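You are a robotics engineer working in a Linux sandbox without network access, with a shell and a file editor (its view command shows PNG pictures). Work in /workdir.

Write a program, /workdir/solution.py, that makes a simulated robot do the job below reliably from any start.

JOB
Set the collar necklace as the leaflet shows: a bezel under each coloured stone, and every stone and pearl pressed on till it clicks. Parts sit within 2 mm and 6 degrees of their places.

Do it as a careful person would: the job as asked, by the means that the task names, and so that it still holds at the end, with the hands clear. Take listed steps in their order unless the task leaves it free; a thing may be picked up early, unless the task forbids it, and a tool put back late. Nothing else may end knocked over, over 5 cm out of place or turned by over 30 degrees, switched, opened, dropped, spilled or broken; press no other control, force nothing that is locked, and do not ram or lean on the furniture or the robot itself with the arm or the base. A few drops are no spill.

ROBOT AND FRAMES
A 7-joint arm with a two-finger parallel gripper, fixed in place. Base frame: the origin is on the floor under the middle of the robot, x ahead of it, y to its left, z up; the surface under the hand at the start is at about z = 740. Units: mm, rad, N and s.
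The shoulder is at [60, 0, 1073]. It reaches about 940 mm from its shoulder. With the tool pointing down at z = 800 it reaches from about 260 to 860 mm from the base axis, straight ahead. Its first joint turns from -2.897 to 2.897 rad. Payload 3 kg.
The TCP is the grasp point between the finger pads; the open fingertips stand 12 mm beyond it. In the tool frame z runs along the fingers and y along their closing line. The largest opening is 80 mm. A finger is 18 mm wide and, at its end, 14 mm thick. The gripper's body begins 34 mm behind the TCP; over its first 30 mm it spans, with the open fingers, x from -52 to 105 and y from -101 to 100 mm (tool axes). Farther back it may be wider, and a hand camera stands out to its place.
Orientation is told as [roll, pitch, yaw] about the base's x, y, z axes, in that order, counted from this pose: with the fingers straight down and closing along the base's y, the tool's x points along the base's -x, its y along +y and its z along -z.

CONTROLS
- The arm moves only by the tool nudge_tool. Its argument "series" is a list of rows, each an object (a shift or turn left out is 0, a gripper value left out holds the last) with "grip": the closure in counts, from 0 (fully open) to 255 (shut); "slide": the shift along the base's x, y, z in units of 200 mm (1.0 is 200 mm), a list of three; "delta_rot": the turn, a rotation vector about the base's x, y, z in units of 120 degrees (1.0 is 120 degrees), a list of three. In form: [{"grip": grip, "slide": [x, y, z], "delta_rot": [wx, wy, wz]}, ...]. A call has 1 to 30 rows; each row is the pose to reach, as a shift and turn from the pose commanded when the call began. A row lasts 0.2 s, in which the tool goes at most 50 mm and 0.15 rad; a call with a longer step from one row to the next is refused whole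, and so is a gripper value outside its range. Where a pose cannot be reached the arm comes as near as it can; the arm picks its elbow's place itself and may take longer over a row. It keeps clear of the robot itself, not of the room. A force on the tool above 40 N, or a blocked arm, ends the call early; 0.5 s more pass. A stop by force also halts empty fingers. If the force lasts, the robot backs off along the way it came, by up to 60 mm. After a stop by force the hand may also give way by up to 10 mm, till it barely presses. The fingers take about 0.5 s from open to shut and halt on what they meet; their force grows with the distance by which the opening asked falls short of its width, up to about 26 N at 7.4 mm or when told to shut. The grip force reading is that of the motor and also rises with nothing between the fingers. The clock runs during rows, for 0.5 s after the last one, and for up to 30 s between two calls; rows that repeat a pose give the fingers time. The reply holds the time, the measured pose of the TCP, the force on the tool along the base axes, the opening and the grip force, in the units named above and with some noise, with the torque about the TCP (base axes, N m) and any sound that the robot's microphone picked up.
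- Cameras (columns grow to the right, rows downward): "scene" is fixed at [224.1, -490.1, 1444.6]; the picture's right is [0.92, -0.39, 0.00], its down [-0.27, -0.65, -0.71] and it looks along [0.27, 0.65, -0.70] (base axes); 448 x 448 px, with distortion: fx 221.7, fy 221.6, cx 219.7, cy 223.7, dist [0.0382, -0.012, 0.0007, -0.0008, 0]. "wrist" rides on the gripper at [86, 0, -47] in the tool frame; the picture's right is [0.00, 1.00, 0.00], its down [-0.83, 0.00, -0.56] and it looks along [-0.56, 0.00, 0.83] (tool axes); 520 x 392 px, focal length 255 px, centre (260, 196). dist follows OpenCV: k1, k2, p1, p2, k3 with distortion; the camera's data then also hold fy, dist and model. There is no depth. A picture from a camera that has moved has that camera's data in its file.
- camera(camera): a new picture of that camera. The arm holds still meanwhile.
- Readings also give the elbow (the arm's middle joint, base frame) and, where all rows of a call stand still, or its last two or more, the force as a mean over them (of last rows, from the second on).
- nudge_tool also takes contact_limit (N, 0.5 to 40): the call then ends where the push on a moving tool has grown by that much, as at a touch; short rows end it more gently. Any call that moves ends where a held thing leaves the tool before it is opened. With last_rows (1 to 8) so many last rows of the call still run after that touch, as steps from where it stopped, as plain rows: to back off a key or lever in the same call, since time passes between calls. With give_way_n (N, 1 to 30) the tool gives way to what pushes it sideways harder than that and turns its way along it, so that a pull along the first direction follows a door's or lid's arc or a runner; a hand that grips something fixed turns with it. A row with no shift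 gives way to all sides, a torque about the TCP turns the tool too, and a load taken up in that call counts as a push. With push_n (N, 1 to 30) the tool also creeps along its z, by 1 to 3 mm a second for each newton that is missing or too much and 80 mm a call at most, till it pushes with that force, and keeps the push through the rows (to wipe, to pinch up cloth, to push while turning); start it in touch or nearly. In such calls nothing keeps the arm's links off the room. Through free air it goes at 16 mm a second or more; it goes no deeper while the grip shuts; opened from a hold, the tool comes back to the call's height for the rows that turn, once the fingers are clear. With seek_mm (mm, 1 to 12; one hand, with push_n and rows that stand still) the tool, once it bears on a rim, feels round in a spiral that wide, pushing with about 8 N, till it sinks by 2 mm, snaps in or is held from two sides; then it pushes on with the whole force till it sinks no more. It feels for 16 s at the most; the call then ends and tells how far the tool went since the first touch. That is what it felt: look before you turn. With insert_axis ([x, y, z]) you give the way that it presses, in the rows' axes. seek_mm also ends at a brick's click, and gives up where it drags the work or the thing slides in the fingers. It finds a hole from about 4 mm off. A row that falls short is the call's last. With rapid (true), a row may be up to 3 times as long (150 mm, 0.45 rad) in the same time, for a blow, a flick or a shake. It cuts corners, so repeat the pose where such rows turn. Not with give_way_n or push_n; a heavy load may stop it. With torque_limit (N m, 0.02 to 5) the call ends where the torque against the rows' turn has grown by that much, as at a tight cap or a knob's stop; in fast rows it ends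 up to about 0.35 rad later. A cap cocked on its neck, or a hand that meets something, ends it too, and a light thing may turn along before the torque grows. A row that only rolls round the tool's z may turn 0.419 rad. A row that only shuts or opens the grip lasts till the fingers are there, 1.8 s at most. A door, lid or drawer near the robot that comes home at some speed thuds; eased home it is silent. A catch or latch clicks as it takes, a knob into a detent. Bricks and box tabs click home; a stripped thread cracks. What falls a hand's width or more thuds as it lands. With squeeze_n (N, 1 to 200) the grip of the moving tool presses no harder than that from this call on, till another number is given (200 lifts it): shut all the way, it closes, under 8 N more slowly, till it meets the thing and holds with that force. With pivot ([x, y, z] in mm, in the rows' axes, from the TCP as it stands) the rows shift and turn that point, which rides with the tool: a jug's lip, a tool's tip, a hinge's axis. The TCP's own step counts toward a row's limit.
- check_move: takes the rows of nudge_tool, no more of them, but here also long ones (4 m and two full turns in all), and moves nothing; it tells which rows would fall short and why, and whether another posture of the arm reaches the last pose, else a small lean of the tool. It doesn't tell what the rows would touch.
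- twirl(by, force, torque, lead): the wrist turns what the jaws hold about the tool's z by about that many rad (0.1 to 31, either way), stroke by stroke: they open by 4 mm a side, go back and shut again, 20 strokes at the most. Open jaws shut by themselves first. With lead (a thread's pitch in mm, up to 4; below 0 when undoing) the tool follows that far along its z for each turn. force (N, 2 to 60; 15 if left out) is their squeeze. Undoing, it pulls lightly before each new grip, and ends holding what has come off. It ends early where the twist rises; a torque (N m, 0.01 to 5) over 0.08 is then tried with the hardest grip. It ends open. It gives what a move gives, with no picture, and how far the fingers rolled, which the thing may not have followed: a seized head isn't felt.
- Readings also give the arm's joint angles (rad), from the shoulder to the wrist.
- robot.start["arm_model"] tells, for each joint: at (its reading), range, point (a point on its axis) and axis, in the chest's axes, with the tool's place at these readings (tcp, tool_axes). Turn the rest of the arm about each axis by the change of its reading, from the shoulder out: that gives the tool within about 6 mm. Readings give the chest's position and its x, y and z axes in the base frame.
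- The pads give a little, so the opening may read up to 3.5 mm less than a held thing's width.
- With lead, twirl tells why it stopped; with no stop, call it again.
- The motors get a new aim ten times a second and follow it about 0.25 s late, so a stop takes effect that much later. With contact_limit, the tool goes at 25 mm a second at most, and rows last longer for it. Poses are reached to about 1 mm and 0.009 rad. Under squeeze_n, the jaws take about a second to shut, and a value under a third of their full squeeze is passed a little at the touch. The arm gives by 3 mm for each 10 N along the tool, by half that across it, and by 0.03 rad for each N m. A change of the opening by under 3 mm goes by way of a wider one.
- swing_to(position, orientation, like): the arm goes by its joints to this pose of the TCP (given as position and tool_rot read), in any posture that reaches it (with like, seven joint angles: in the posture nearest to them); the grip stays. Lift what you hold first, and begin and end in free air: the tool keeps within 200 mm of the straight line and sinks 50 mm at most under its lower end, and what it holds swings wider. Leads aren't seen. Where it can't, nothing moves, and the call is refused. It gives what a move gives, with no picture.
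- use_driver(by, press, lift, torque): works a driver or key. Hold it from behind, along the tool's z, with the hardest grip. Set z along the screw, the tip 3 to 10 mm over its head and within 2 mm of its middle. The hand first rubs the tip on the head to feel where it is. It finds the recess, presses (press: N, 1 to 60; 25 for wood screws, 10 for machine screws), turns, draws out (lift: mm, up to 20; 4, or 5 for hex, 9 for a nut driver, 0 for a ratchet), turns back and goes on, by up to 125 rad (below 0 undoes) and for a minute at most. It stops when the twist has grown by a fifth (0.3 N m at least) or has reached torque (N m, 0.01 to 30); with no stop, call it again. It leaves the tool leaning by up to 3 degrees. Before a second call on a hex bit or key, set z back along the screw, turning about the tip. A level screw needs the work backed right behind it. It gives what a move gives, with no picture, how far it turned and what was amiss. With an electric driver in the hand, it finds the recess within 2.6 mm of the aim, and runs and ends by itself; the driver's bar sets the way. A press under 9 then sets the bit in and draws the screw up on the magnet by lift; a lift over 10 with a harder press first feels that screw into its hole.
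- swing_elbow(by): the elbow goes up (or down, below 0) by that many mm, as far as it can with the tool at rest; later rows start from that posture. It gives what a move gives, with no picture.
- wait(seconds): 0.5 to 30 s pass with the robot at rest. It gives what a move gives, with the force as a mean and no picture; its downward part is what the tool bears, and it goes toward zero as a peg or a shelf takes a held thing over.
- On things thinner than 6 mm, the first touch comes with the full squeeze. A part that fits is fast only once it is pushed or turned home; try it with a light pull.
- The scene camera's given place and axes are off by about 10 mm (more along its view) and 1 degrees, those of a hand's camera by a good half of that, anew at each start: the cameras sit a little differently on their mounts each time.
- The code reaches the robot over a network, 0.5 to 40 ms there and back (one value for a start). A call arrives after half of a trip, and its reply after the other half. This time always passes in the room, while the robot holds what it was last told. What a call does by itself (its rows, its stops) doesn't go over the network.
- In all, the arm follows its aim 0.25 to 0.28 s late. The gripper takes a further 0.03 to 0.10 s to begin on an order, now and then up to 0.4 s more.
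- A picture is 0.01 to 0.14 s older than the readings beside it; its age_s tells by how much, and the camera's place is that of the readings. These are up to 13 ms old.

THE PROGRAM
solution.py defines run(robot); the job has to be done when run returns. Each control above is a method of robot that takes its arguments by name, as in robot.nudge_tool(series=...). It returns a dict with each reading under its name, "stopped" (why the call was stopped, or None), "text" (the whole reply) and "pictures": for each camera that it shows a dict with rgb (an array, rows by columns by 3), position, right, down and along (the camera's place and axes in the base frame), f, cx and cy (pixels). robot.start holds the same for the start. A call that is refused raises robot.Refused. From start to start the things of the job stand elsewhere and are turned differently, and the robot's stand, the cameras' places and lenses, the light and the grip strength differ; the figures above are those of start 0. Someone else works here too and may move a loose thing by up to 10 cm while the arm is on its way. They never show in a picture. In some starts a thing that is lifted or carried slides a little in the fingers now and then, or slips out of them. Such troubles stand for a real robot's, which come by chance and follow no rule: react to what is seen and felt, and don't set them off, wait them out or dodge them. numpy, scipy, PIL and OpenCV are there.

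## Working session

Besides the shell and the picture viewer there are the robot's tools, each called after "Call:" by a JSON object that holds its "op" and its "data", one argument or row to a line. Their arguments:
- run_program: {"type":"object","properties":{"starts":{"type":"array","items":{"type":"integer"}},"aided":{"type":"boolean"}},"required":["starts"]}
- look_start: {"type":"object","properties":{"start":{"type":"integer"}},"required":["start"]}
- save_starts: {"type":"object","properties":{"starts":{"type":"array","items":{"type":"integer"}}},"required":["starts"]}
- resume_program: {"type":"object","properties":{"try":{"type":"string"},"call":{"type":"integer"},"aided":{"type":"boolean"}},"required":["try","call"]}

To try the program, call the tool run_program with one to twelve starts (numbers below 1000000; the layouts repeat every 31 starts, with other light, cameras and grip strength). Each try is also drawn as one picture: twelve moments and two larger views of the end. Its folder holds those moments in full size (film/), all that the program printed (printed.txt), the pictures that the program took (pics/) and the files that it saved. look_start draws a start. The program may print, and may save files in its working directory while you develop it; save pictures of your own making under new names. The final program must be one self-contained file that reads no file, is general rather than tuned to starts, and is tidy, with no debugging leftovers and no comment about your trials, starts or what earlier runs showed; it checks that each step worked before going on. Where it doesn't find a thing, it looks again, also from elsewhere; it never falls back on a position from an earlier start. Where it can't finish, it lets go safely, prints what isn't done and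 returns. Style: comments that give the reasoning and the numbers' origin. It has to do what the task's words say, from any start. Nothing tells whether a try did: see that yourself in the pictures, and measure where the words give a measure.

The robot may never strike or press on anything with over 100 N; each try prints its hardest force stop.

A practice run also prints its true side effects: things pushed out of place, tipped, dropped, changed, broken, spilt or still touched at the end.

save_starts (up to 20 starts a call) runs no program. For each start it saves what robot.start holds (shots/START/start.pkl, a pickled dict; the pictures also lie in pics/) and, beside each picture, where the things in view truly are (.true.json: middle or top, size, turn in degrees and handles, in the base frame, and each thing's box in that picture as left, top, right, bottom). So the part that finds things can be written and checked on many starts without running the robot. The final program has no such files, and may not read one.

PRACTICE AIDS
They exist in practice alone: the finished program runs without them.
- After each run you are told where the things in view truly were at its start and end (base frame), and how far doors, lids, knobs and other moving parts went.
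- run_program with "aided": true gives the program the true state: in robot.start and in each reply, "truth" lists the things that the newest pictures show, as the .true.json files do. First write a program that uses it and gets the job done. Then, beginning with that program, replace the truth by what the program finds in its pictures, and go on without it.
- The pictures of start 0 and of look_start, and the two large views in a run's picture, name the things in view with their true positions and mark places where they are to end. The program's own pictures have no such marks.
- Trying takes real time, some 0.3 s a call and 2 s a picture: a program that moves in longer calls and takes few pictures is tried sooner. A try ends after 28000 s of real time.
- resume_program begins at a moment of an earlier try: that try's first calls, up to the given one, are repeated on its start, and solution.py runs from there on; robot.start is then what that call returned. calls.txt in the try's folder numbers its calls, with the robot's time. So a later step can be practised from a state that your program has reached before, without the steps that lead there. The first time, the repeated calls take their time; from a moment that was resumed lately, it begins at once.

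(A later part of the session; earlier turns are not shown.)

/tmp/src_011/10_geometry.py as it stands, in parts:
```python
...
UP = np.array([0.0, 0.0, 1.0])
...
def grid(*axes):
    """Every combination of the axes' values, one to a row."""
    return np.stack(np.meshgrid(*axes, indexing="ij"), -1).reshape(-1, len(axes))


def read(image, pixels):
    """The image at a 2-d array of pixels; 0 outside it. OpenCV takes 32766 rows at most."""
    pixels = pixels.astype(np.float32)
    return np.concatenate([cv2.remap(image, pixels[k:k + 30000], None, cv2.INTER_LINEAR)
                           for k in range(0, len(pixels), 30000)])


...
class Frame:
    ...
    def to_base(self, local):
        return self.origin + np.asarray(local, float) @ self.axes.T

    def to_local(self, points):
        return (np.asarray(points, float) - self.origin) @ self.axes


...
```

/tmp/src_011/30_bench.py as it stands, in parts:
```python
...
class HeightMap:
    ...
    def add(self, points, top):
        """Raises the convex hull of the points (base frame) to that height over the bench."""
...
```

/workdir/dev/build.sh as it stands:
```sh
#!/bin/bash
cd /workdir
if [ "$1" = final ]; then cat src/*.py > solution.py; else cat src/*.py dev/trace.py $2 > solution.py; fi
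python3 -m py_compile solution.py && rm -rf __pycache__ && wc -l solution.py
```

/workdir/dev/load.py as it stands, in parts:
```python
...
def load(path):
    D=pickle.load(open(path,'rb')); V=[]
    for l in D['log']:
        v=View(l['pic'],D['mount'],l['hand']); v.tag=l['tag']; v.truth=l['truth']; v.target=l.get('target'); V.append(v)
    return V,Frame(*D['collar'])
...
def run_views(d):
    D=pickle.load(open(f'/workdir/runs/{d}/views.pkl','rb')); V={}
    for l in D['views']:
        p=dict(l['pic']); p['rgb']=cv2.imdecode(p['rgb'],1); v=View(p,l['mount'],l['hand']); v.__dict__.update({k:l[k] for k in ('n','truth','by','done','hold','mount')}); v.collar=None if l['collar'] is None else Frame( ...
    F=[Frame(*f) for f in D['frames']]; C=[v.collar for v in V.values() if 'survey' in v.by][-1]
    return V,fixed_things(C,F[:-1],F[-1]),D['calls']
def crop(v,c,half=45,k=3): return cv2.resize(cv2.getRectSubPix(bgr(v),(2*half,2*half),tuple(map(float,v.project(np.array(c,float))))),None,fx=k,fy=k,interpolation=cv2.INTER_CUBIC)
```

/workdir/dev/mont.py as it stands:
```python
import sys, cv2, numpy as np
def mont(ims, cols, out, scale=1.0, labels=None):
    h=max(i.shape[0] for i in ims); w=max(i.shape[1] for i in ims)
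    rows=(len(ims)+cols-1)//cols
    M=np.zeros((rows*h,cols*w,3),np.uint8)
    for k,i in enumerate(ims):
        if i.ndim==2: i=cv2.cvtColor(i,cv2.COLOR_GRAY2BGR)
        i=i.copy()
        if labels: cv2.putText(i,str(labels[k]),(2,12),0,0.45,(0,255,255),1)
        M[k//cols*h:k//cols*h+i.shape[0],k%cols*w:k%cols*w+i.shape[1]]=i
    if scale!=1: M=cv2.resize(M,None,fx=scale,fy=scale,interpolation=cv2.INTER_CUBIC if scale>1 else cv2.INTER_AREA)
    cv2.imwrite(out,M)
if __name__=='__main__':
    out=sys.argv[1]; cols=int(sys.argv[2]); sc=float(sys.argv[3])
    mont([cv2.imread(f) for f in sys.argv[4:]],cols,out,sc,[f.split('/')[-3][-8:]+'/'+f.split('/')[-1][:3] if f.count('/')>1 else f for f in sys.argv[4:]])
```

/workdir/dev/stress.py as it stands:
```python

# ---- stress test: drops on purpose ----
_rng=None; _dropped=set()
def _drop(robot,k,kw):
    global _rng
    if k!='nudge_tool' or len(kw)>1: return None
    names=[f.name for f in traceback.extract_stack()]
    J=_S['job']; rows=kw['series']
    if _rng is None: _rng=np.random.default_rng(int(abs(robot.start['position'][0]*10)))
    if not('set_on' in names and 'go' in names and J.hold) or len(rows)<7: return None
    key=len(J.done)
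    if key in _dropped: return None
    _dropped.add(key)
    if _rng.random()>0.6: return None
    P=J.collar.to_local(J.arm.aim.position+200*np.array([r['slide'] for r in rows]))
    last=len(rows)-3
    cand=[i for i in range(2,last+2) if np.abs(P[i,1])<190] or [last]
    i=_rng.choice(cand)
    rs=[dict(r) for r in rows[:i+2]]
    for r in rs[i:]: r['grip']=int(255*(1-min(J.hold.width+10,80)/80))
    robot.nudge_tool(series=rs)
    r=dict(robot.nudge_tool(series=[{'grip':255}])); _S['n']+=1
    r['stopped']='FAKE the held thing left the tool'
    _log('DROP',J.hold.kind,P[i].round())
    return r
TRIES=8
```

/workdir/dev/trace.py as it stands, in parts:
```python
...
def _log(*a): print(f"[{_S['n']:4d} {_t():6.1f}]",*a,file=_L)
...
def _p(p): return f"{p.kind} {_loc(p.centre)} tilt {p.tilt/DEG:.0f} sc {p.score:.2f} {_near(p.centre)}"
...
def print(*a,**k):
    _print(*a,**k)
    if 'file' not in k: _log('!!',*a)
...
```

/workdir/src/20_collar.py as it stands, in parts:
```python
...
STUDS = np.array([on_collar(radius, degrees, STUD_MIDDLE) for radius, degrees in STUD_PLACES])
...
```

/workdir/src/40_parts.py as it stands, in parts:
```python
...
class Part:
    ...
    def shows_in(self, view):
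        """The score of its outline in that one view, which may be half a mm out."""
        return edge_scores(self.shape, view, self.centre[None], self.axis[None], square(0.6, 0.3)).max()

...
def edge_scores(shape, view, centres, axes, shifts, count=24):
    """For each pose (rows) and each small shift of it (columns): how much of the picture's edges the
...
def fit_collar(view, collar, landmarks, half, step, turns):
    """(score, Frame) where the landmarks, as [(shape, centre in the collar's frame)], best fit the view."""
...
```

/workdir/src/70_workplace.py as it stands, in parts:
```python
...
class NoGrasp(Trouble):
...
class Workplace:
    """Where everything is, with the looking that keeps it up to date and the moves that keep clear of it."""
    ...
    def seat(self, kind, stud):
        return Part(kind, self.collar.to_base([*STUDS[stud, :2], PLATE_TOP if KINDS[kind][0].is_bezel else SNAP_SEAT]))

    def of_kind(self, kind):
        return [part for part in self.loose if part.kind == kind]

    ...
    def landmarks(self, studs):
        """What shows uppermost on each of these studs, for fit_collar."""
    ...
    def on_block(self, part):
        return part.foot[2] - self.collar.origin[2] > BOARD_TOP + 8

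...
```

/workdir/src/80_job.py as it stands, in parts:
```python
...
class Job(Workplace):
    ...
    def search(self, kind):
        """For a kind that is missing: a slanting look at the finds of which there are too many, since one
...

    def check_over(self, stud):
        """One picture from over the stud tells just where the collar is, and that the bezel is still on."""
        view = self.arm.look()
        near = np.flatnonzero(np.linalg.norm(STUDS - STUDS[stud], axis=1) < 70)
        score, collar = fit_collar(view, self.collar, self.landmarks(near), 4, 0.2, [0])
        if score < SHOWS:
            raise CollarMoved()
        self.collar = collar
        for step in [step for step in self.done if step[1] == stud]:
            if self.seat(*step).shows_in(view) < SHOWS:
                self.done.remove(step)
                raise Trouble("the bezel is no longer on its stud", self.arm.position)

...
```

```bash
cd /workdir; ls runs/014_start5; grep -n -i "stop\|force" runs/014_start5/calls.txt runs/014_start5/printed.txt | head; head -3 runs/014_start5/calls.txt; grep -c . runs/014_start5/calls.txt; grep -i "40 N\|above" runs/014_start5/log.txt runs/013_start5/log.txt | head -3; python3 - <<'E'
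import pickle
for d,n in (('013_start5',664),('014_start5',2)):
    D=pickle.load(open(f'/workdir/runs/{d}/views.pkl','rb'))
    v=[v for v in D['views'] if v['n']==n][0]
    print(d,[(t['name'][-5:],t['centre'],t['tilt']) for t in v['truth'] if 'snap' in t['name']])
E
```

```text
calls.txt
film
film.png
log.txt
pics
printed.txt
solution.py
views.pkl
1 4.3 s nudge_tool
2 4.3 s camera
3 7.2 s nudge_tool
751
013_start5 [('stone', [551.0, 357.0, 778.0], 0), ('stone', [401.0, 458.0, 778.0], 0), ('stone', [469.0, 360.0, 778.0], 0), ('stone', [434.0, 383.0, 779.0], 0), ('stone', [411.0, 417.0, 778.0], 0), ('stone', [510.0, 351.0, 778.0], 0), ('stone', [407.0, 499.0, 778.0], 0), ('pearl', [443.0, 425.0, 776.0], 0), ('pearl', [526.0, 384.0, 776.0], 0)]
014_start5 [('stone', [551.0, 357.0, 778.0], 0), ('stone', [401.0, 458.0, 778.0], 0), ('stone', [469.0, 360.0, 778.0], 0), ('stone', [434.0, 383.0, 779.0], 0), ('stone', [411.0, 417.0, 778.0], 0), ('stone', [474.0, 453.0, 774.0], 90), ('stone', [647.0, 388.0, 749.0], 0), ('pearl', [443.0, 425.0, 776.0], 0), ('pearl', [369.0, 589.0, 753.0], 0)]
```

```bash
cd /workdir; cat dev/stress.py > /tmp/stress2.py; cat >> /tmp/stress2.py <<'E'
TRIES=12
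_plan_for=Job.plan_for; _make_room=Job.make_room; _dragged=set()
def _pf(s,part):
    if s.on_block(part) and len(s.done) not in _dragged:
        _dragged.add(len(s.done)); _log('FORCE DRAG',_p(part)); raise NoGrasp(part)
    return _plan_for(s,part)
def _mr(s,part):
    keep=s.others; first=[True]
    def o(p):
        if first: first.pop(); return []
        return keep(p)
    s.others=o
    try: _make_room(s,part)
    finally: del s.others
    for q in s.of_kind(part.kind):
        if np.linalg.norm(q.centre-part.centre)<120: _log('AFTER DRAG',_p(q))
Job.plan_for=_pf; Job.make_room=_mr
E
dev/build.sh x /tmp/stress2.py
```

```text
1784 solution.py
```

Call:
{"op": "run_program", "data": {
  "starts": [36,38,45,33],
  "aided": true
}}

```text
start 36: the program ran to its end; ended at 1567 s after 865 calls; force stops 0; side effects: none; picture: runs/015_start36/film.png
truly, at the start (base frame, mm): bezel middle [636.0, 214.0, 750.0], turned 72.0 degrees; bezel middle [797.0, 278.0, 748.0], turned -56.0 degrees; bezel middle [96.0, 710.0, 744.0], turned -142.0 degrees; large bezel middle [719.0, 173.0, 750.0], turned -168.0 degrees; bezel middle [746.0, 81.0, 744.0], turned -52.0 degrees; bezel middle [168.0, 578.0, 744.0], turned 111.0 degrees; bezel middle [805.0, 346.0, 744.0], turned -113.0 degrees; snap stone middle [404.0, 736.0, 749.0], turned 51.0 degrees; snap stone middle [232.0, 803.0, 749.0], turned -94.0 degrees; snap stone middle [413.0, 669.0, 749.0], turned 166.0 degrees; large snap stone middle [525.0, 227.0, 751.0], turned -70.0 degrees; snap stone middle [682.0, 235.0, 755.0], turned -136.0 degrees; snap stone middle [381.0, 639.0, 755.0], turned -1.0 degrees; snap stone middle [882.0, 253.0, 749.0], turned -121.0 degrees; snap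 pearl middle [331.0, 636.0, 753.0], turned 100.0 degrees; snap pearl middle [433.0, 585.0, 747.0], turned 15.0 degrees
truly, at the end (base frame, mm): bezel middle [552.0, 357.0, 770.0], turned 23.0 degrees; bezel middle [402.0, 458.0, 770.0], turned -47.0 degrees; bezel middle [411.0, 417.0, 770.0], turned -121.0 degrees; large bezel middle [434.0, 382.0, 770.0], turned -169.0 degrees; bezel middle [470.0, 360.0, 770.0], turned 28.0 degrees; bezel middle [510.0, 352.0, 770.0], turned 113.0 degrees; bezel middle [407.0, 500.0, 770.0], turned -62.0 degrees; snap stone middle [407.0, 499.0, 778.0], turned 88.0 degrees; snap stone middle [510.0, 351.0, 778.0], turned -104.0 degrees; snap stone middle [411.0, 417.0, 778.0], turned -144.0 degrees; large snap stone middle [435.0, 383.0, 779.0], turned -84.0 degrees; snap stone middle [469.0, 360.0, 778.0], turned 172.0 degrees; snap stone middle [401.0, 458.0, 778.0], turned -145.0 degrees; snap stone middle [552.0, 358.0, 778.0], turned -120.0 degrees; snap pearl middle [443.0, 424.0, 776.0], turned 15.0 degrees; snap pearl middle [476.0, 392.0, 776.0], turned 161.0 degrees
gold bezel for stud 5: the part slipped out of the fingers
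red stone for stud 3: the part slipped out of the fingers
red stone for stud 3: the fingers can't take it where it lies
teal stone for stud 2: the part slipped out of the fingers
orange stone for stud 1: the part slipped out of the fingers
orange stone for stud 1: the fingers can't take it where it lies
orange stone for stud 5: the fingers can't take it where it lies
purple stone for stud 0: the part slipped out of the fingers
purple stone for stud 0: the fingers can't take it where it lies
purple stone for stud 6: the fingers can't take it where it lies
pearl for stud 8: the part slipped out of the fingers
pearl for stud 8: the fingers can't take it where it lies
pearl for stud 9: the part slipped out of the fingers
pearl for stud 9: the fingers can't take it where it lies
pearl for stud 9: this grip leaves no room at the stud
pearl for stud 9: this grip leaves no room at the stud
pearl for stud 9: this grip leaves no room at the stud
pearl for stud 9: this grip leaves no room at the stud
pearl for stud 9: this grip leaves no room at the stud
pearl for stud 10: the part slipped out of the fingers
pearl for stud 10: the fingers can't take it where it lies
18 of 18 parts are set.
wall 2288 sim 1566.8

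start 38: the program ran to its end; ended at 1078 s after 615 calls; force stops 0; side effects: none; picture: runs/015_start38/film.png
truly, at the start (base frame, mm): bezel middle [441.0, 98.0, 744.0], turned -77.0 degrees; bezel middle [655.0, 211.0, 750.0], turned -66.0 degrees; bezel middle [124.0, 562.0, 750.0], turned -134.0 degrees; large bezel middle [594.0, 73.0, 747.0], turned -35.0 degrees; bezel middle [321.0, 188.0, 744.0], turned 120.0 degrees; bezel middle [114.0, 445.0, 748.0], turned -55.0 degrees; bezel middle [528.0, 267.0, 750.0], turned -105.0 degrees; snap stone middle [170.0, 752.0, 749.0], turned 126.0 degrees; snap stone middle [-4.0, 526.0, 749.0], turned -57.0 degrees; snap stone middle [-17.0, 604.0, 749.0], turned -10.0 degrees; large snap stone middle [600.0, 174.0, 755.0], turned 120.0 degrees; snap stone middle [586.0, 333.0, 749.0], turned -1.0 degrees; snap stone middle [10.0, 642.0, 749.0], turned -107.0 degrees; snap stone middle [424.0, 213.0, 755.0], turned 133.0 degrees; snap pearl middle [692.0, 167.0, 747.0], turned 46.0 degrees; snap pearl middle [179.0, 663.0, 753.0], turned 166.0 degrees
truly, at the end (base frame, mm): bezel middle [269.0, 347.0, 770.0], turned 5.0 degrees; bezel middle [368.0, 281.0, 770.0], turned -66.0 degrees; bezel middle [266.0, 429.0, 770.0], turned -121.0 degrees; large bezel middle [292.0, 313.0, 770.0], turned -62.0 degrees; bezel middle [410.0, 287.0, 770.0], turned 69.0 degrees; bezel middle [260.0, 388.0, 770.0], turned -56.0 degrees; bezel middle [327.0, 289.0, 770.0], turned -6.0 degrees; snap stone middle [266.0, 429.0, 778.0], turned 126.0 degrees; snap stone middle [368.0, 280.0, 778.0], turned -60.0 degrees; snap stone middle [269.0, 347.0, 778.0], turned 20.0 degrees; large snap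 stone middle [293.0, 312.0, 779.0], turned 120.0 degrees; snap stone middle [328.0, 289.0, 778.0], turned 6.0 degrees; snap stone middle [260.0, 387.0, 778.0], turned -96.0 degrees; snap stone middle [410.0, 287.0, 778.0], turned 133.0 degrees; snap pearl middle [292.0, 404.0, 776.0], turned 68.0 degrees; snap pearl middle [334.0, 321.0, 776.0], turned 166.0 degrees
large gold bezel for stud 3: the part slipped out of the fingers
large gold bezel for stud 3: the fingers can't take it where it lies
gold bezel for stud 1: the part slipped out of the fingers
silver bezel for stud 2: the part slipped out of the fingers
silver bezel for stud 4: the part slipped out of the fingers
silver bezel for stud 6: the part slipped out of the fingers
silver bezel for stud 6: it is no longer there
silver bezel for stud 6: it is no longer there
silver bezel for stud 6: the fingers met something on the way down
teal stone for stud 2: the part slipped out of the fingers
teal stone for stud 2: the fingers can't take it where it lies
orange stone for stud 1: the part slipped out of the fingers
purple stone for stud 6: the part slipped out of the fingers
18 of 18 parts are set.
wall 1528 sim 1077.7

start 45: the program ran to its end; ended at 1844 s after 928 calls; force stops 0; side effects: none; picture: runs/015_start45/film.png
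truly, at the start (base frame, mm): bezel middle [638.0, 127.0, 748.0], turned 83.0 degrees; bezel middle [678.0, 424.0, 744.0], turned 180.0 degrees; bezel middle [282.0, 792.0, 750.0], turned 33.0 degrees; large bezel middle [653.0, 245.0, 750.0], turned 27.0 degrees; bezel middle [716.0, 326.0, 750.0], turned 162.0 degrees; bezel middle [72.0, 687.0, 744.0], turned 23.0 degrees; bezel middle [569.0, 209.0, 750.0], turned -41.0 degrees; snap stone middle [161.0, 771.0, 749.0], turned 8.0 degrees; snap stone middle [226.0, 481.0, 749.0], turned -101.0 degrees; snap stone middle [547.0, 571.0, 749.0], turned -128.0 degrees; large snap stone middle [783.0, 202.0, 749.0], turned -146.0 degrees; snap stone middle [790.0, 290.0, 751.0], turned -64.0 degrees; snap stone middle [357.0, 698.0, 755.0], turned 54.0 degrees; snap stone middle [449.0, 279.0, 749.0], turned 80.0 degrees; snap pearl middle [733.0, 163.0, 747.0], turned -21.0 degrees
truly, at the end (base frame, mm): bezel middle [434.0, 395.0, 770.0], turned 144.0 degrees; bezel middle [475.0, 385.0, 770.0], turned 175.0 degrees; bezel middle [516.0, 393.0, 770.0], turned -17.0 degrees; large bezel middle [400.0, 418.0, 770.0], turned -56.0 degrees; bezel middle [375.0, 453.0, 770.0], turned 82.0 degrees; bezel middle [367.0, 493.0, 770.0], turned 24.0 degrees; bezel middle [371.0, 535.0, 770.0], turned -40.0 degrees; snap stone middle [372.0, 534.0, 778.0], turned 37.0 degrees; snap stone middle [366.0, 493.0, 778.0], turned -84.0 degrees; snap stone middle [375.0, 452.0, 778.0], turned 164.0 degrees; large snap stone middle [399.0, 418.0, 779.0], turned -145.0 degrees; snap stone middle [434.0, 395.0, 778.0], turned -94.0 degrees; snap stone middle [568.0, 299.0, 755.0], turned 54.0 degrees; snap stone middle [516.0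, 393.0, 778.0], turned 80.0 degrees; snap pearl middle [441.0, 427.0, 776.0], turned -22.0 degrees; snap pearl middle [407.0, 460.0, 776.0], turned -130.0 degrees
large gold bezel for stud 3: the part slipped out of the fingers
large gold bezel for stud 3: the fingers can't take it where it lies
gold bezel for stud 1: the part slipped out of the fingers
gold bezel for stud 1: the fingers can't take it where it lies
gold bezel for stud 1: the hand can't get at it
gold bezel for stud 5: the part slipped out of the fingers
gold bezel for stud 5: the fingers can't take it where it lies
silver bezel for stud 2: the part slipped out of the fingers
silver bezel for stud 4: the part slipped out of the fingers
silver bezel for stud 4: the fingers can't take it where it lies
silver bezel for stud 6: the fingers can't take it where it lies
red stone for stud 3: the part slipped out of the fingers
teal stone for stud 2: the part slipped out of the fingers
teal stone for stud 2: the fingers can't take it where it lies
teal stone for stud 4: the fingers can't take it where it lies
teal stone for stud 4: the part slipped out of the fingers
orange stone for stud 1: the part slipped out of the fingers
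orange stone for stud 1: the bezel is no longer on its stud
gold bezel for stud 1: none was found
gold bezel for stud 1: none was found
gold bezel for stud 1: none was found
gold bezel for stud 1: none was found
gold bezel for stud 1: none was found
gold bezel for stud 1: none was found
gold bezel for stud 1: none was found
gold bezel for stud 1: none was found
gold bezel for stud 1: none was found
pearl for stud 9: the part slipped out of the fingers
Not done: gold bezel on stud 1.
Not done: orange stone on stud 1.
16 of 18 parts are set.
wall 3235 sim 1843.6

start 33: the program ran to its end; ended at 2825 s after 1370 calls; force stops 0; side effects: none; picture: runs/015_start33/film.png
truly, at the start (base frame, mm): bezel middle [436.0, 229.0, 744.0], turned -134.0 degrees; bezel middle [496.0, 153.0, 744.0], turned 48.0 degrees; bezel middle [277.0, 800.0, 744.0], turned 60.0 degrees; large bezel middle [586.0, 155.0, 750.0], turned -23.0 degrees; bezel middle [604.0, 85.0, 747.0], turned 22.0 degrees; bezel middle [145.0, 523.0, 744.0], turned 19.0 degrees; bezel middle [843.0, 244.0, 744.0], turned -23.0 degrees; snap stone middle [221.0, 630.0, 755.0], turned -79.0 degrees; snap stone middle [337.0, 585.0, 752.0], turned 95.0 degrees; snap stone middle [317.0, 758.0, 749.0], turned -108.0 degrees; large snap stone middle [795.0, 131.0, 749.0], turned 159.0 degrees; snap stone middle [684.0, 173.0, 755.0], turned 25.0 degrees; snap stone middle [261.0, 697.0, 755.0], turned -176.0 degrees; snap stone middle [634.0, 422.0, 749.0], turned -21.0 degrees; snap pearl middle [635.0, 259.0, 753.0], turned -55.0 degrees; snap pearl middle [114.0, 612.0, 753.0], turned -151.0 degrees
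truly, at the end (base frame, mm): bezel middle [481.0, 357.0, 770.0], turned 178.0 degrees; bezel middle [330.0, 458.0, 770.0], turned 45.0 degrees; bezel middle [399.0, 359.0, 770.0], turned -30.0 degrees; large bezel middle [364.0, 383.0, 770.0], turned -17.0 degrees; bezel middle [340.0, 418.0, 770.0], turned 74.0 degrees; bezel middle [439.0, 351.0, 770.0], turned 2.0 degrees; bezel middle [336.0, 499.0, 770.0], turned 51.0 degrees; snap stone middle [481.0, 358.0, 778.0], turned -78.0 degrees; snap stone middle [330.0, 458.0, 778.0], turned 100.0 degrees; snap stone middle [399.0, 360.0, 778.0], turned -136.0 degrees; large snap stone middle [364.0, 383.0, 779.0], turned 129.0 degrees; snap stone middle [399.0, 361.0, 795.0], turned -65.0 degrees; snap stone middle [261.0, 698.0, 755.0], turned -176.0 degrees; snap stone middle [336.0, 499.0, 778.0], turned 118.0 degrees; snap pearl middle [406.0, 392.0, 776.0], turned -57.0 degrees; snap pearl middle [455.0, 384.0, 776.0], turned -101.0 degrees
d bezel for stud 1: this grip leaves no room at the stud
gold bezel for stud 1: this grip leaves no room at the stud
gold bezel for stud 1: this grip leaves no room at the stud
gold bezel for stud 1: this grip leaves no room at the stud
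silver bezel for stud 0: the part slipped out of the fingers
silver bezel for stud 0: the fingers can't take it where it lies
silver bezel for stud 2: the part slipped out of the fingers
silver bezel for stud 2: the fingers can't take it where it lies
silver bezel for stud 6: the part slipped out of the fingers
silver bezel for stud 6: the fingers can't take it where it lies
silver bezel for stud 6: it is not where it was seen
red stone for stud 3: the part slipped out of the fingers
red stone for stud 3: the fingers can't take it where it lies
teal stone for stud 2: the part slipped out of the fingers
teal stone for stud 2: the fingers can't take it where it lies
teal stone for stud 2: this grip leaves no room at the stud
teal stone for stud 4: it is not where it was seen
teal stone for stud 4: none was found
teal stone for stud 4: none was found
teal stone for stud 4: none was found
teal stone for stud 4: none was found
teal stone for stud 4: none was found
teal stone for stud 4: none was found
teal stone for stud 4: none was found
teal stone for stud 4: none was found
teal stone for stud 4: none was found
teal stone for stud 4: none was found
teal stone for stud 4: none was found
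purple stone for stud 0: the part slipped out of the fingers
purple stone for stud 6: the part slipped out of the fingers
purple stone for stud 6: the fingers can't take it where it lies
purple stone for stud 6: it doesn't go on
pearl for stud 7: the part slipped out of the fingers
pearl for stud 9: the part slipped out of the fingers
pearl for stud 9: the fingers can't take it where it lies
pearl for stud 9: this grip leaves no room at the stud
pearl for stud 9: this grip leaves no room at the stud
pearl for stud 9: this grip leaves no room at the stud
pearl for stud 9: this grip leaves no room at the stud
pearl for stud 9: this grip leaves no room at the stud
pearl for stud 9: this grip leaves no room at the stud
pearl for stud 9: this grip leaves no room at the stud
pearl for stud 9: this grip leaves no room at the stud
Not done: gold bezel on stud 1.
The last look doesn't confirm the teal stone on stud 2.
Not done: teal stone on stud 4.
Not done: orange stone on stud 1.
Not done: pearl on stud 9.
14 of 18 parts are set.
wall 4872 sim 2824.8
```

```bash
cd /workdir; grep -h -A1 "FORCE DRAG\|AFTER DRAG" runs/015_start*/log.txt | grep "DRAG" | sed 's/TRUE.*d=/d=/; s/ z=.*//' | cut -c15-120 | head -50
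```

```text
FORCE DRAG gold bezel [-82.5, -75.6, 32.0] tilt 2 sc 0.86 d=[-0.3, 0.3, -1.9] tilt=0
AFTER DRAG gold bezel [-82.4, -75.2, 31.5] tilt 0 sc 0.70 d=[-0.0, 0.0, -1.4] tilt=0
FORCE DRAG silver bezel [-49.8, -102.1, 31.9] tilt 2 sc 0.96 d=[-0.5, -0.2, -1.8] tilt=0
AFTER DRAG silver bezel [-49.5, -102.2, 30.0] tilt 2 sc 0.75 d=[-0.8, -0.3, 0.1] tilt=0
FORCE DRAG silver bezel [-76.1, 38.2, 33.4] tilt 18 sc 0.94 d=[-0.3, -0.9, 0.7] tilt=20
AFTER DRAG silver bezel [-76.9, 38.9, 32.8] tilt 15 sc 0.99 d=[-0.1, -0.8, 1.3] tilt=19
FORCE DRAG silver bezel [25.0, -130.0, 27.5] tilt 0 sc 1.12 d=[-1.2, -0.7, 0.6] tilt=0
AFTER DRAG silver bezel [24.3, -128.5, 27.7] tilt 1 sc 0.86 d=[-0.7, -0.3, 0.4] tilt=0
FORCE DRAG red stone [-85.9, -119.1, 33.3] tilt 1 sc 0.55 d=[-0.6, -1.1, 0.8] tilt=5
AFTER DRAG red stone [-85.3, -122.1, 33.9] tilt 4 sc 0.54 d=[-0.1, -0.4, -0.8] tilt=0
FORCE DRAG teal stone [-107.5, -44.5, 45.8] tilt 45 sc 0.48 d=[-0.8, 3.9, -6.7] tilt=0
AFTER DRAG teal stone [-108.4, -43.0, 44.8] tilt 25 sc 0.38 d=[0.9, 3.4, -5.7] tilt=0
FORCE DRAG purple stone [32.0, -6.6, 32.2] tilt 160 sc 0.72 d=[-0.7, -2.8, 0.9] tilt=171
AFTER DRAG purple stone [30.9, -9.1, 32.3] tilt 167 sc 0.59 d=[-2.8, -0.3, 0.8] tilt=180
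FORCE DRAG pearl [-78.2, 37.6, 34.5] tilt 19 sc 0.84 d=[-21.1, -16.0, -4.4] tilt=0
AFTER DRAG pearl [-80.8, 56.9, 32.4] tilt 170 sc 1.01 d=[-15.5, 12.4, -2.3] tilt=0
AFTER DRAG pearl [-78.6, 37.0, 32.7] tilt 1 sc 0.97 d=[-21.3, -15.2, -2.6] tilt=0
FORCE DRAG red stone [-123.0, -37.5, 38.0] tilt 29 sc 0.34 d=[-0.4, -1.6, 2.0] tilt=34
AFTER DRAG red stone [-129.9, -39.3, 39.4] tilt 24 sc 0.37 d=[-0.8, -0.5, -2.3] tilt=25
FORCE DRAG orange stone [-37.4, 1.6, 35.8] tilt 90 sc 0.66 d=[-0.2, -0.4, -1.8] tilt=90
AFTER DRAG orange stone [-35.8, 14.0, 36.9] tilt 82 sc 0.46 d=[-0.6, -0.3, -2.9] tilt=90
FORCE DRAG orange stone [-36.6, 14.0, 35.9] tilt 92 sc 0.52 d=[-0.4, 0.0, -1.9] tilt=90
AFTER DRAG orange stone [-36.2, 26.7, 36.9] tilt 82 sc 0.57 d=[-0.8, -0.2, -2.8] tilt=90
FORCE DRAG purple stone [-32.9, -18.3, 34.9] tilt 2 sc 0.41 d=[0.3, 0.5, -1.9] tilt=0
AFTER DRAG purple stone [-32.3, -17.2, 35.3] tilt 5 sc 0.36 d=[-0.3, -0.7, -2.3] tilt=0
FORCE DRAG purple stone [-33.7, -17.1, 34.5] tilt 0 sc 0.38 d=[0.1, -0.0, -1.5] tilt=0
AFTER DRAG purple stone [-33.5, -15.6, 35.1] tilt 4 sc 0.31 d=[0.1, -0.2, -2.0] tilt=0
FORCE DRAG pearl [-83.9, 12.6, 33.5] tilt 92 sc 0.72 d=[-0.6, -0.6, -0.4] tilt=90
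AFTER DRAG pearl [-78.8, 2.1, 32.3] tilt 164 sc 0.95 d=[-0.6, -1.9, 0.8] tilt=180
FORCE DRAG pearl [-85.7, 123.4, 30.7] tilt 1 sc 0.79 d=[40.7, 10.3, -0.6] tilt=0
AFTER DRAG pearl [-86.6, 123.8, 30.7] tilt 1 sc 0.86 d=[41.6, 10.7, -0.6] tilt=0
FORCE DRAG pearl [-108.2, 125.5, 31.6] tilt 93 sc 0.97 d=[52.8, -15.8, 6.5] tilt=0
AFTER DRAG pearl [-121.8, 130.1, 30.9] tilt 3 sc 0.87 d=[65.6, -9.3, 7.1] tilt=0
FORCE DRAG large gold bezel [-108.3, -20.7, 30.6] tilt 4 sc 1.10 d=[-0.5, 0.8, 0.4] tilt=6
AFTER DRAG large gold bezel [-113.7, -19.7, 30.6] tilt 4 sc 1.02 d=[-0.0, 0.0, 0.4] tilt=6
FORCE DRAG teal stone [4.7, -121.0, 33.0] tilt 3 sc 0.52 d=[-0.6, 0.7, -0.1] tilt=0
AFTER DRAG teal stone [4.7, -120.9, 33.0] tilt 3 sc 0.54 d=[-0.6, 0.7, 0.0] tilt=0
FORCE DRAG large gold bezel [-100.9, -62.0, 28.5] tilt 3 sc 1.09 d=[0.2, -0.9, 1.9] tilt=0
AFTER DRAG large gold bezel [-106.9, -64.9, 28.5] tilt 3 sc 1.02 d=[-0.6, -0.6, 1.9] tilt=0
FORCE DRAG gold bezel [-81.3, -76.6, 29.5] tilt 0 sc 1.06 d=[-0.3, -0.1, 0.9] tilt=0
FORCE DRAG gold bezel [-91.9, 116.9, 27.5] tilt 0 sc 0.78 d=[0.1, -0.1, 0.9] tilt=0
AFTER DRAG gold bezel [-96.6, 121.0, 28.0] tilt 2 sc 0.67 d=[0.3, -0.6, 0.3] tilt=0
FORCE DRAG silver bezel [-117.3, -87.1, 28.7] tilt 5 sc 1.43 d=[-0.2, 0.0, 0.7] tilt=4
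AFTER DRAG silver bezel [-117.5, -86.5, 27.8] tilt 1 sc 1.08 d=[-0.6, -0.2, 1.6] tilt=4
FORCE DRAG silver bezel [-117.6, -85.4, 28.9] tilt 6 sc 1.36 d=[-0.6, -0.4, 0.4] tilt=4
AFTER DRAG silver bezel [-118.4, -84.3, 28.4] tilt 4 sc 1.09 d=[-0.2, -0.5, 0.9] tilt=5
FORCE DRAG teal stone [-8.7, -22.0, 35.2] tilt 4 sc 0.47 d=[0.5, -0.2, -1.8] tilt=0
AFTER DRAG teal stone [-7.0, -15.4, 34.9] tilt 2 sc 0.48 d=[0.1, -0.1, -1.5] tilt=0
FORCE DRAG teal stone [-7.3, -16.0, 32.7] tilt 1 sc 0.46 d=[-0.2, -0.1, 0.6] tilt=0
AFTER DRAG teal stone [-6.2, -13.0, 33.4] tilt 6 sc 0.35 d=[0.1, 0.0, -0.1] tilt=0
```

```bash
cd /workdir; f(){ grep -v "call\|  collar\|     \|grasp" | cut -c1-230; }; echo S36; grep -B22 -A6 -m1 "no room at the stud" runs/015_start36/log.txt | f; echo S33; grep -B22 -A6 -m1 "no room at the stud" runs/015_start33/log.txt | f;  echo S45; grep -B9 -A6 -m1 "no longer on its" runs/015_start45/log.txt | f
```

```text
S36
[ 652 1126.7] !! pearl for stud 9: the part slipped out of the fingers
[ 655 1130.9]   inspect [-77.1, 26.3, 0.0] 250 1 cpu 9.7 [('pearl', 0.76, 23), ('pearl', 0.71, 3)]
[ 657 1142.3]   inspect [-94.1, 193.8, 0.0] 250 1 cpu 4.4 [('pearl', 0.87, 5)]
[ 657 1142.3] == pearl 9
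[ 659 1148.3]   inspect [-86.1, 123.4, 31.1] 150 1 cpu 4.4 [('pearl', 0.79, 1)]
[ 659 1148.3] FORCE DRAG pearl [-85.7, 123.4, 30.7] tilt 1 sc 0.79 TRUE bezel d=[40.7, 10.3, -0.6] tilt=0 z=[766.0, 773.0]
[ 659 1148.3] !! pearl for stud 9: the fingers can't take it where it lies
[ 659 1148.3]   drag 1.2 ('[-85.7, 123.4, 49.2] yaw 0 lean 0', array([-28.,  12.,   0.]))
[ 666 1162.9]   inspect [-113.3, 135.2, 30.7] 200 1 cpu 4.5 [('pearl', 0.86, 1)]
[ 666 1162.9] AFTER DRAG pearl [-86.6, 123.8, 30.7] tilt 1 sc 0.86 TRUE bezel d=[41.6, 10.7, -0.6] tilt=0 z=[766.0, 773.0]
[ 666 1162.9] == pearl 9
[ 668 1168.5]   inspect [-86.6, 123.8, 30.7] 150 1 cpu 4.0 [('pearl', 0.81, 2)]
[ 670 1174.5]   study pearl [-86.7, 123.9, 30.8] tilt 3 sc 0.76 TRUE bezel d=[41.7, 10.7, -0.8] tilt=0 z=[766.0, 773.0] 2
[ 674 1181.0]   holds 13.8 off [0.2, -0.0, 8.3] axis [0.0, -0.04, -1.0] true=True
[ 674 1181.0] !! pearl for stud 9: this grip leaves no room at the stud
[ 675 1181.9]   set down [-91.9, 205.2, 21.1] yaw -30 lean -0
[ 681 1189.7]   inspect [-76.3, 23.3, 0.0] 250 1 cpu 12.1 [('pearl', 0.77, 160)]
[ 681 1189.7] == pearl 9
[ 683 1203.6]   inspect [-92.1, 205.3, 12.5] 150 1 cpu 1.1 [('pearl', 0.94, 1)]
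S33
[  74  144.2] !! gold bezel for stud 1: the part slipped out of the fingers
[  77  147.2]   inspect [-81.1, -77.4, 0.0] 250 1 cpu 13.1 [('silver bezel', 0.93, 6), ('gold bezel', 0.75, 1)]
[  79  162.1]   inspect [-122.5, 85.3, 0.0] 250 1 cpu 10.5 [('pearl', 0.39, 3), ('pearl', 0.26, 89)]
[  79  162.1] == gold bezel 1
[  81  174.4]   inspect [-82.5, -75.4, 29.7] 150 1 cpu 3.6 [('gold bezel', 0.86, 2)]
[  81  174.4] FORCE DRAG gold bezel [-82.5, -75.6, 32.0] tilt 2 sc 0.86 TRUE bezel d=[-0.3, 0.3, -1.9] tilt=0 z=[766.0, 774.0]
[  81  174.4] !! gold bezel for stud 1: the fingers can't take it where it lies
[  81  174.4]   drag 2.2 ('[-82.5, -75.6, 48.1] yaw 0 lean 0', array([ 4., 30.,  0.]))
[  88  188.8]   inspect [-78.1, -46.0, 32.0] 200 1 cpu 7.8 [('gold bezel', 0.7, 0)]
[  88  188.8] AFTER DRAG gold bezel [-82.4, -75.2, 31.5] tilt 0 sc 0.70 TRUE bezel d=[-0.0, 0.0, -1.4] tilt=0 z=[766.0, 774.0]
[  88  188.8] == gold bezel 1
[  90  198.5]   inspect [-181.7, -255.7, 5.6] 150 1 cpu 0.9 [('gold bezel', 0.8, 10)]
[  92  202.1]   study gold bezel [-181.7, -255.9, 4.5] tilt 5 sc 0.77 TRUE bezel d=[-0.6, -0.4, -0.4] tilt=0 z=[740.0, 747.0] 2
[  95  208.7]   holds 26.2 off [0.3, 0.0, 10.1] axis [0.01, -0.02, -1.0] true=True
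[  95  208.7] !! gold bezel for stud 1: this grip leaves no room at the stud
[  96  209.8]   set down [-105.9, -249.2, 19.8] yaw -40 lean -0
[ 102  218.0]   inspect [-81.7, -76.2, 0.0] 250 1 cpu 9.4 [('silver bezel', 0.84, 4), ('gold bezel', 0.52, 0)]
[ 102  218.0] == gold bezel 1
[ 104  229.1]   inspect [-106.1, -249.0, 9.5] 150 1 cpu 1.2 [('gold bezel', 1.12, 5)]
S45
[ 449  834.7]   study orange stone [56.1, 226.7, 14.8] tilt 2 sc 0.81 TRUE snap stone d=[-0.1, -0.4, 0.6] tilt=0 z=[746.0, 763.0] 2
[ 454  841.5]   holds 17.6 off [0.5, -0.0, 10.8] axis [-0.0, 0.0, -1.0] true=True
[ 455  844.3]   over TRUE snap stone d=[0.3, -0.3, -0.2] tilt=1 z=[797.0, 815.0]
[ 456  844.3] !! orange stone for stud 1: the bezel is no longer on its stud
[ 457  845.2]   set down [-77.2, -204.5, 25.3] yaw -30 lean 0
[ 463  853.5]   inspect [-80.7, -75.3, 0.0] 250 1 cpu 15.1 [('orange stone', 0.92, 2), ('orange stone', 0.58, 13), ('purple stone', 0.32, 17)]
[ 463  853.5] == gold bezel 1
```

```bash
cd /workdir; grep -B3 "no longer on its" runs/013_start12/log.txt runs/015_start45/log.txt | cut -c24-140; grep -A6 -m3 "  drag" runs/015_start38/log.txt | grep "call\|drag" | cut -c15-140 | head -12; cat > /tmp/b.py <<'E'
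exec(open('/workdir/dev/load.py').read())
import re
ims=[]
for d in ('013_start12','015_start45'):
    n=int(re.search(r'\[ *(\d+) [^\n]*no longer on its',open(f'/workdir/runs/{d}/log.txt').read()).group(1))
    V,G,_=run_views(d); v=V[n]; W=Workplace(None); W.bench=G; W.collar,W.done=v.collar,v.done
    stud=3 if '12' in d[5:] else 1; step=[s for s in v.done if s[1]==stud][0]; seat=W.seat(*step)
    print(d,seat.shows_in(v),[(v.collar.to_local(t['centre']).round(),t['tilt']) for t in v.truth if 'bezel' in t['name'] and np.linalg.norm(t['centre']-seat.centre)<15],v.collar.to_local(seat.centre))
    ims.append(crop(v,seat.centre,65,3))
    if stud==1:
        for k in [k for k in V if k>n][1:3]: ims.append(crop(V[k],seat.centre,65,3))
cv2.imwrite('/workdir/view/p.png',np.hstack(ims))
E
python3 /tmp/b.py
```

```text
t-[ 331  649.8]   holds 24.6 off [-0.0, -0.0, 10.2] axis [0.0, -0.01, -1.0] true=True
t-[ 332  651.1]   over TRUE large snap stone d=[-0.7, 0.1, -0.9] tilt=8 z=[794.0, 817.0]
t-[ 333  651.1]   collar 0.16 [-0.7 -0.4] 0.0
t:[ 333  651.1] !! red stone for stud 3: the bezel is no longer on its stud

t-[ 454  841.5]   holds 17.6 off [0.5, -0.0, 10.8] axis [-0.0, 0.0, -1.0] true=True
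t-[ 455  844.3]   over TRUE snap stone d=[0.3, -0.3, -0.2] tilt=1 z=[797.0, 815.0]
t-[ 456  844.3]   collar 0.21 [ 0.3 -0.3] 0.0
t:[ 456  844.3] !! orange stone for stud 1: the bezel is no longer on its stud
  drag 1.6 ('[-108.3, -20.7, 47.2] yaw 0 lean 0', array([-30.,   4.,   0.]))
   call {'contact_limit': 3} pos [-109.0, -20.7, 48.6] F [-0.7, -2.8, 1.9] w 0.2 31.5 heard None | stopped in row 6: CONTACT
   call {'contact_limit': 8} pos [-138.0, -15.8, 48.7] F [-0.4, 0.3, -0.4] w 0.2 31.7 heard None | None
  drag 1.9 ('[4.7, -121.0, 53.5] yaw 0 lean 0', array([ 4., 30.,  0.]))
   call {'contact_limit': 3} pos [4.7, -120.5, 53.4] F [-0.3, -0.2, 0.1] w 0.0 32.6 heard None | stopped in row 6: CONTACT
   call {'contact_limit': 8} pos [9.1, -90.8, 53.7] F [0.2, -0.4, -1.0] w 0.0 32.6 heard None | None
013_start12 0.02756991054317609 [(array([-113.,   -0.,   30.]), 0)] [-111.7     0.     29.45]
015_start45 0.042409071217065664 [(array([-82., -77.,  30.]), 0)] [-81.69220847 -76.17921682  29.45      ]
```

View /workdir/view/p.png

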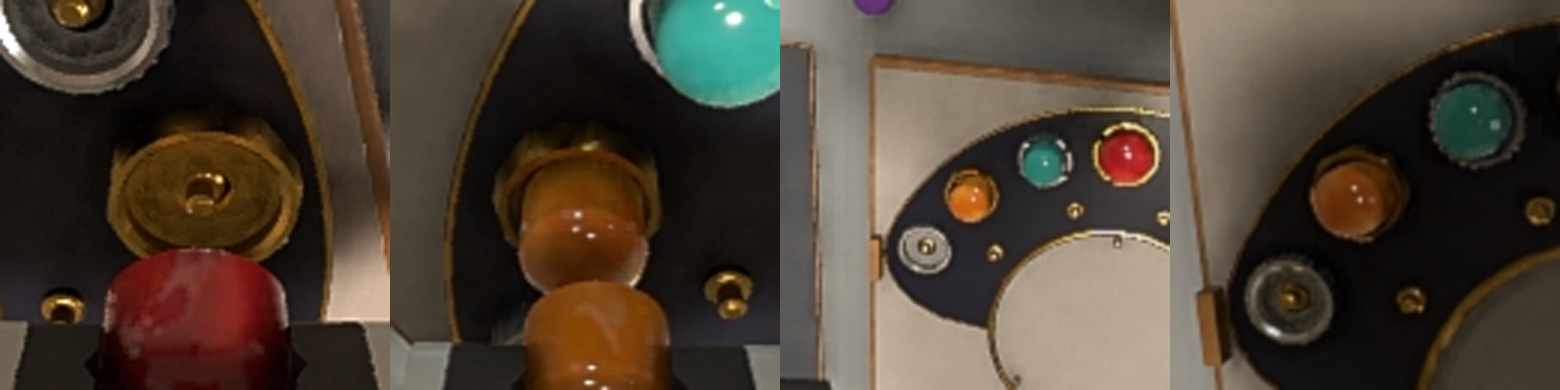

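```bash
cd /workdir; grep -A6 "orange stone for stud 1: the part slipped" runs/015_start45/log.txt | cut -c15-200; cat > /tmp/d.py <<'E'
exec(open('/workdir/dev/load.py').read())
R=[]
for d in sorted(os.path.basename(p) for p in glob.glob('/workdir/runs/01[1235]_start*')):
    V,G,_=run_views(d); W=Workplace(None); W.bench=G
    for v in V.values():
        if v.by[-1]!='check_over' or 'stone' not in v.hold[0]: continue
        W.collar,W.done=v.collar,v.done
        stud=np.linalg.norm((v.collar.to_base(STUDS)-v.hand[0])[:,:2],axis=1).argmin()
        near=np.flatnonzero(np.linalg.norm(STUDS-STUDS[stud],axis=1)<70)
        sc,W.collar=fit_collar(v,W.collar,W.landmarks(near),4,0.2,[0])
        seat=W.seat(*[s for s in v.done if s[1]==stud][0])
        wide=edge_scores(seat.shape,v,seat.centre[None],UP[None],grid(*[np.arange(-1.5,1.6,0.3)]*2,[0,0.6])).max()
        R.append((seat.shows_in(v),wide,sc,d,v.n,seat.kind))
R.sort(key=lambda r:r[1]); print(len(R))
for r in R[:7]: print(np.round(r[:3],2),r[3:])
print(np.percentile([r[:3] for r in R],[0,2,10,50],axis=0).round(2))
E
python3 /tmp/d.py
```

```text
!! orange stone for stud 1: the part slipped out of the fingers
  inspect [-81.9, -75.1, 0.0] 250 1 cpu 13.5 [('orange stone', 0.62, 19), ('purple stone', 0.41, 5)]
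  inspect [-150.3, 76.4, 0.0] 250 1 cpu 10.5 [('pearl', 0.91, 91)]
== orange stone 1
  inspect [55.6, 226.6, 14.5] 150 1 cpu 1.2 [('orange stone', 0.82, 1)]
  grasp  ('[55.9, 226.8, 25.5] yaw -30 lean 0', 8.0)
  study orange stone [56.1, 226.7, 14.8] tilt 2 sc 0.81 TRUE snap stone d=[-0.1, -0.4, 0.6] tilt=0 z=[746.0, 763.0] 2
197
[0.06 0.06 0.21] ('015_start45', 456, 'gold bezel')
[0.17 0.19 0.29] ('015_start33', 571, 'silver bezel')
[0.09 0.19 0.16] ('013_start12', 333, 'large gold bezel')
[0.25 0.25 0.37] ('012_start12', 524, 'large gold bezel')
[0.29 0.29 0.19] ('011_start4', 185, 'large gold bezel')
[0.33 0.34 0.34] ('011_start8', 672, 'large gold bezel')
[0.36 0.36 0.5 ] ('012_start1', 207, 'large gold bezel')
[[0.06 0.06 0.16]
 [0.29 0.29 0.26]
 [0.48 0.5  0.32]
 [0.67 0.7  0.41]]
```

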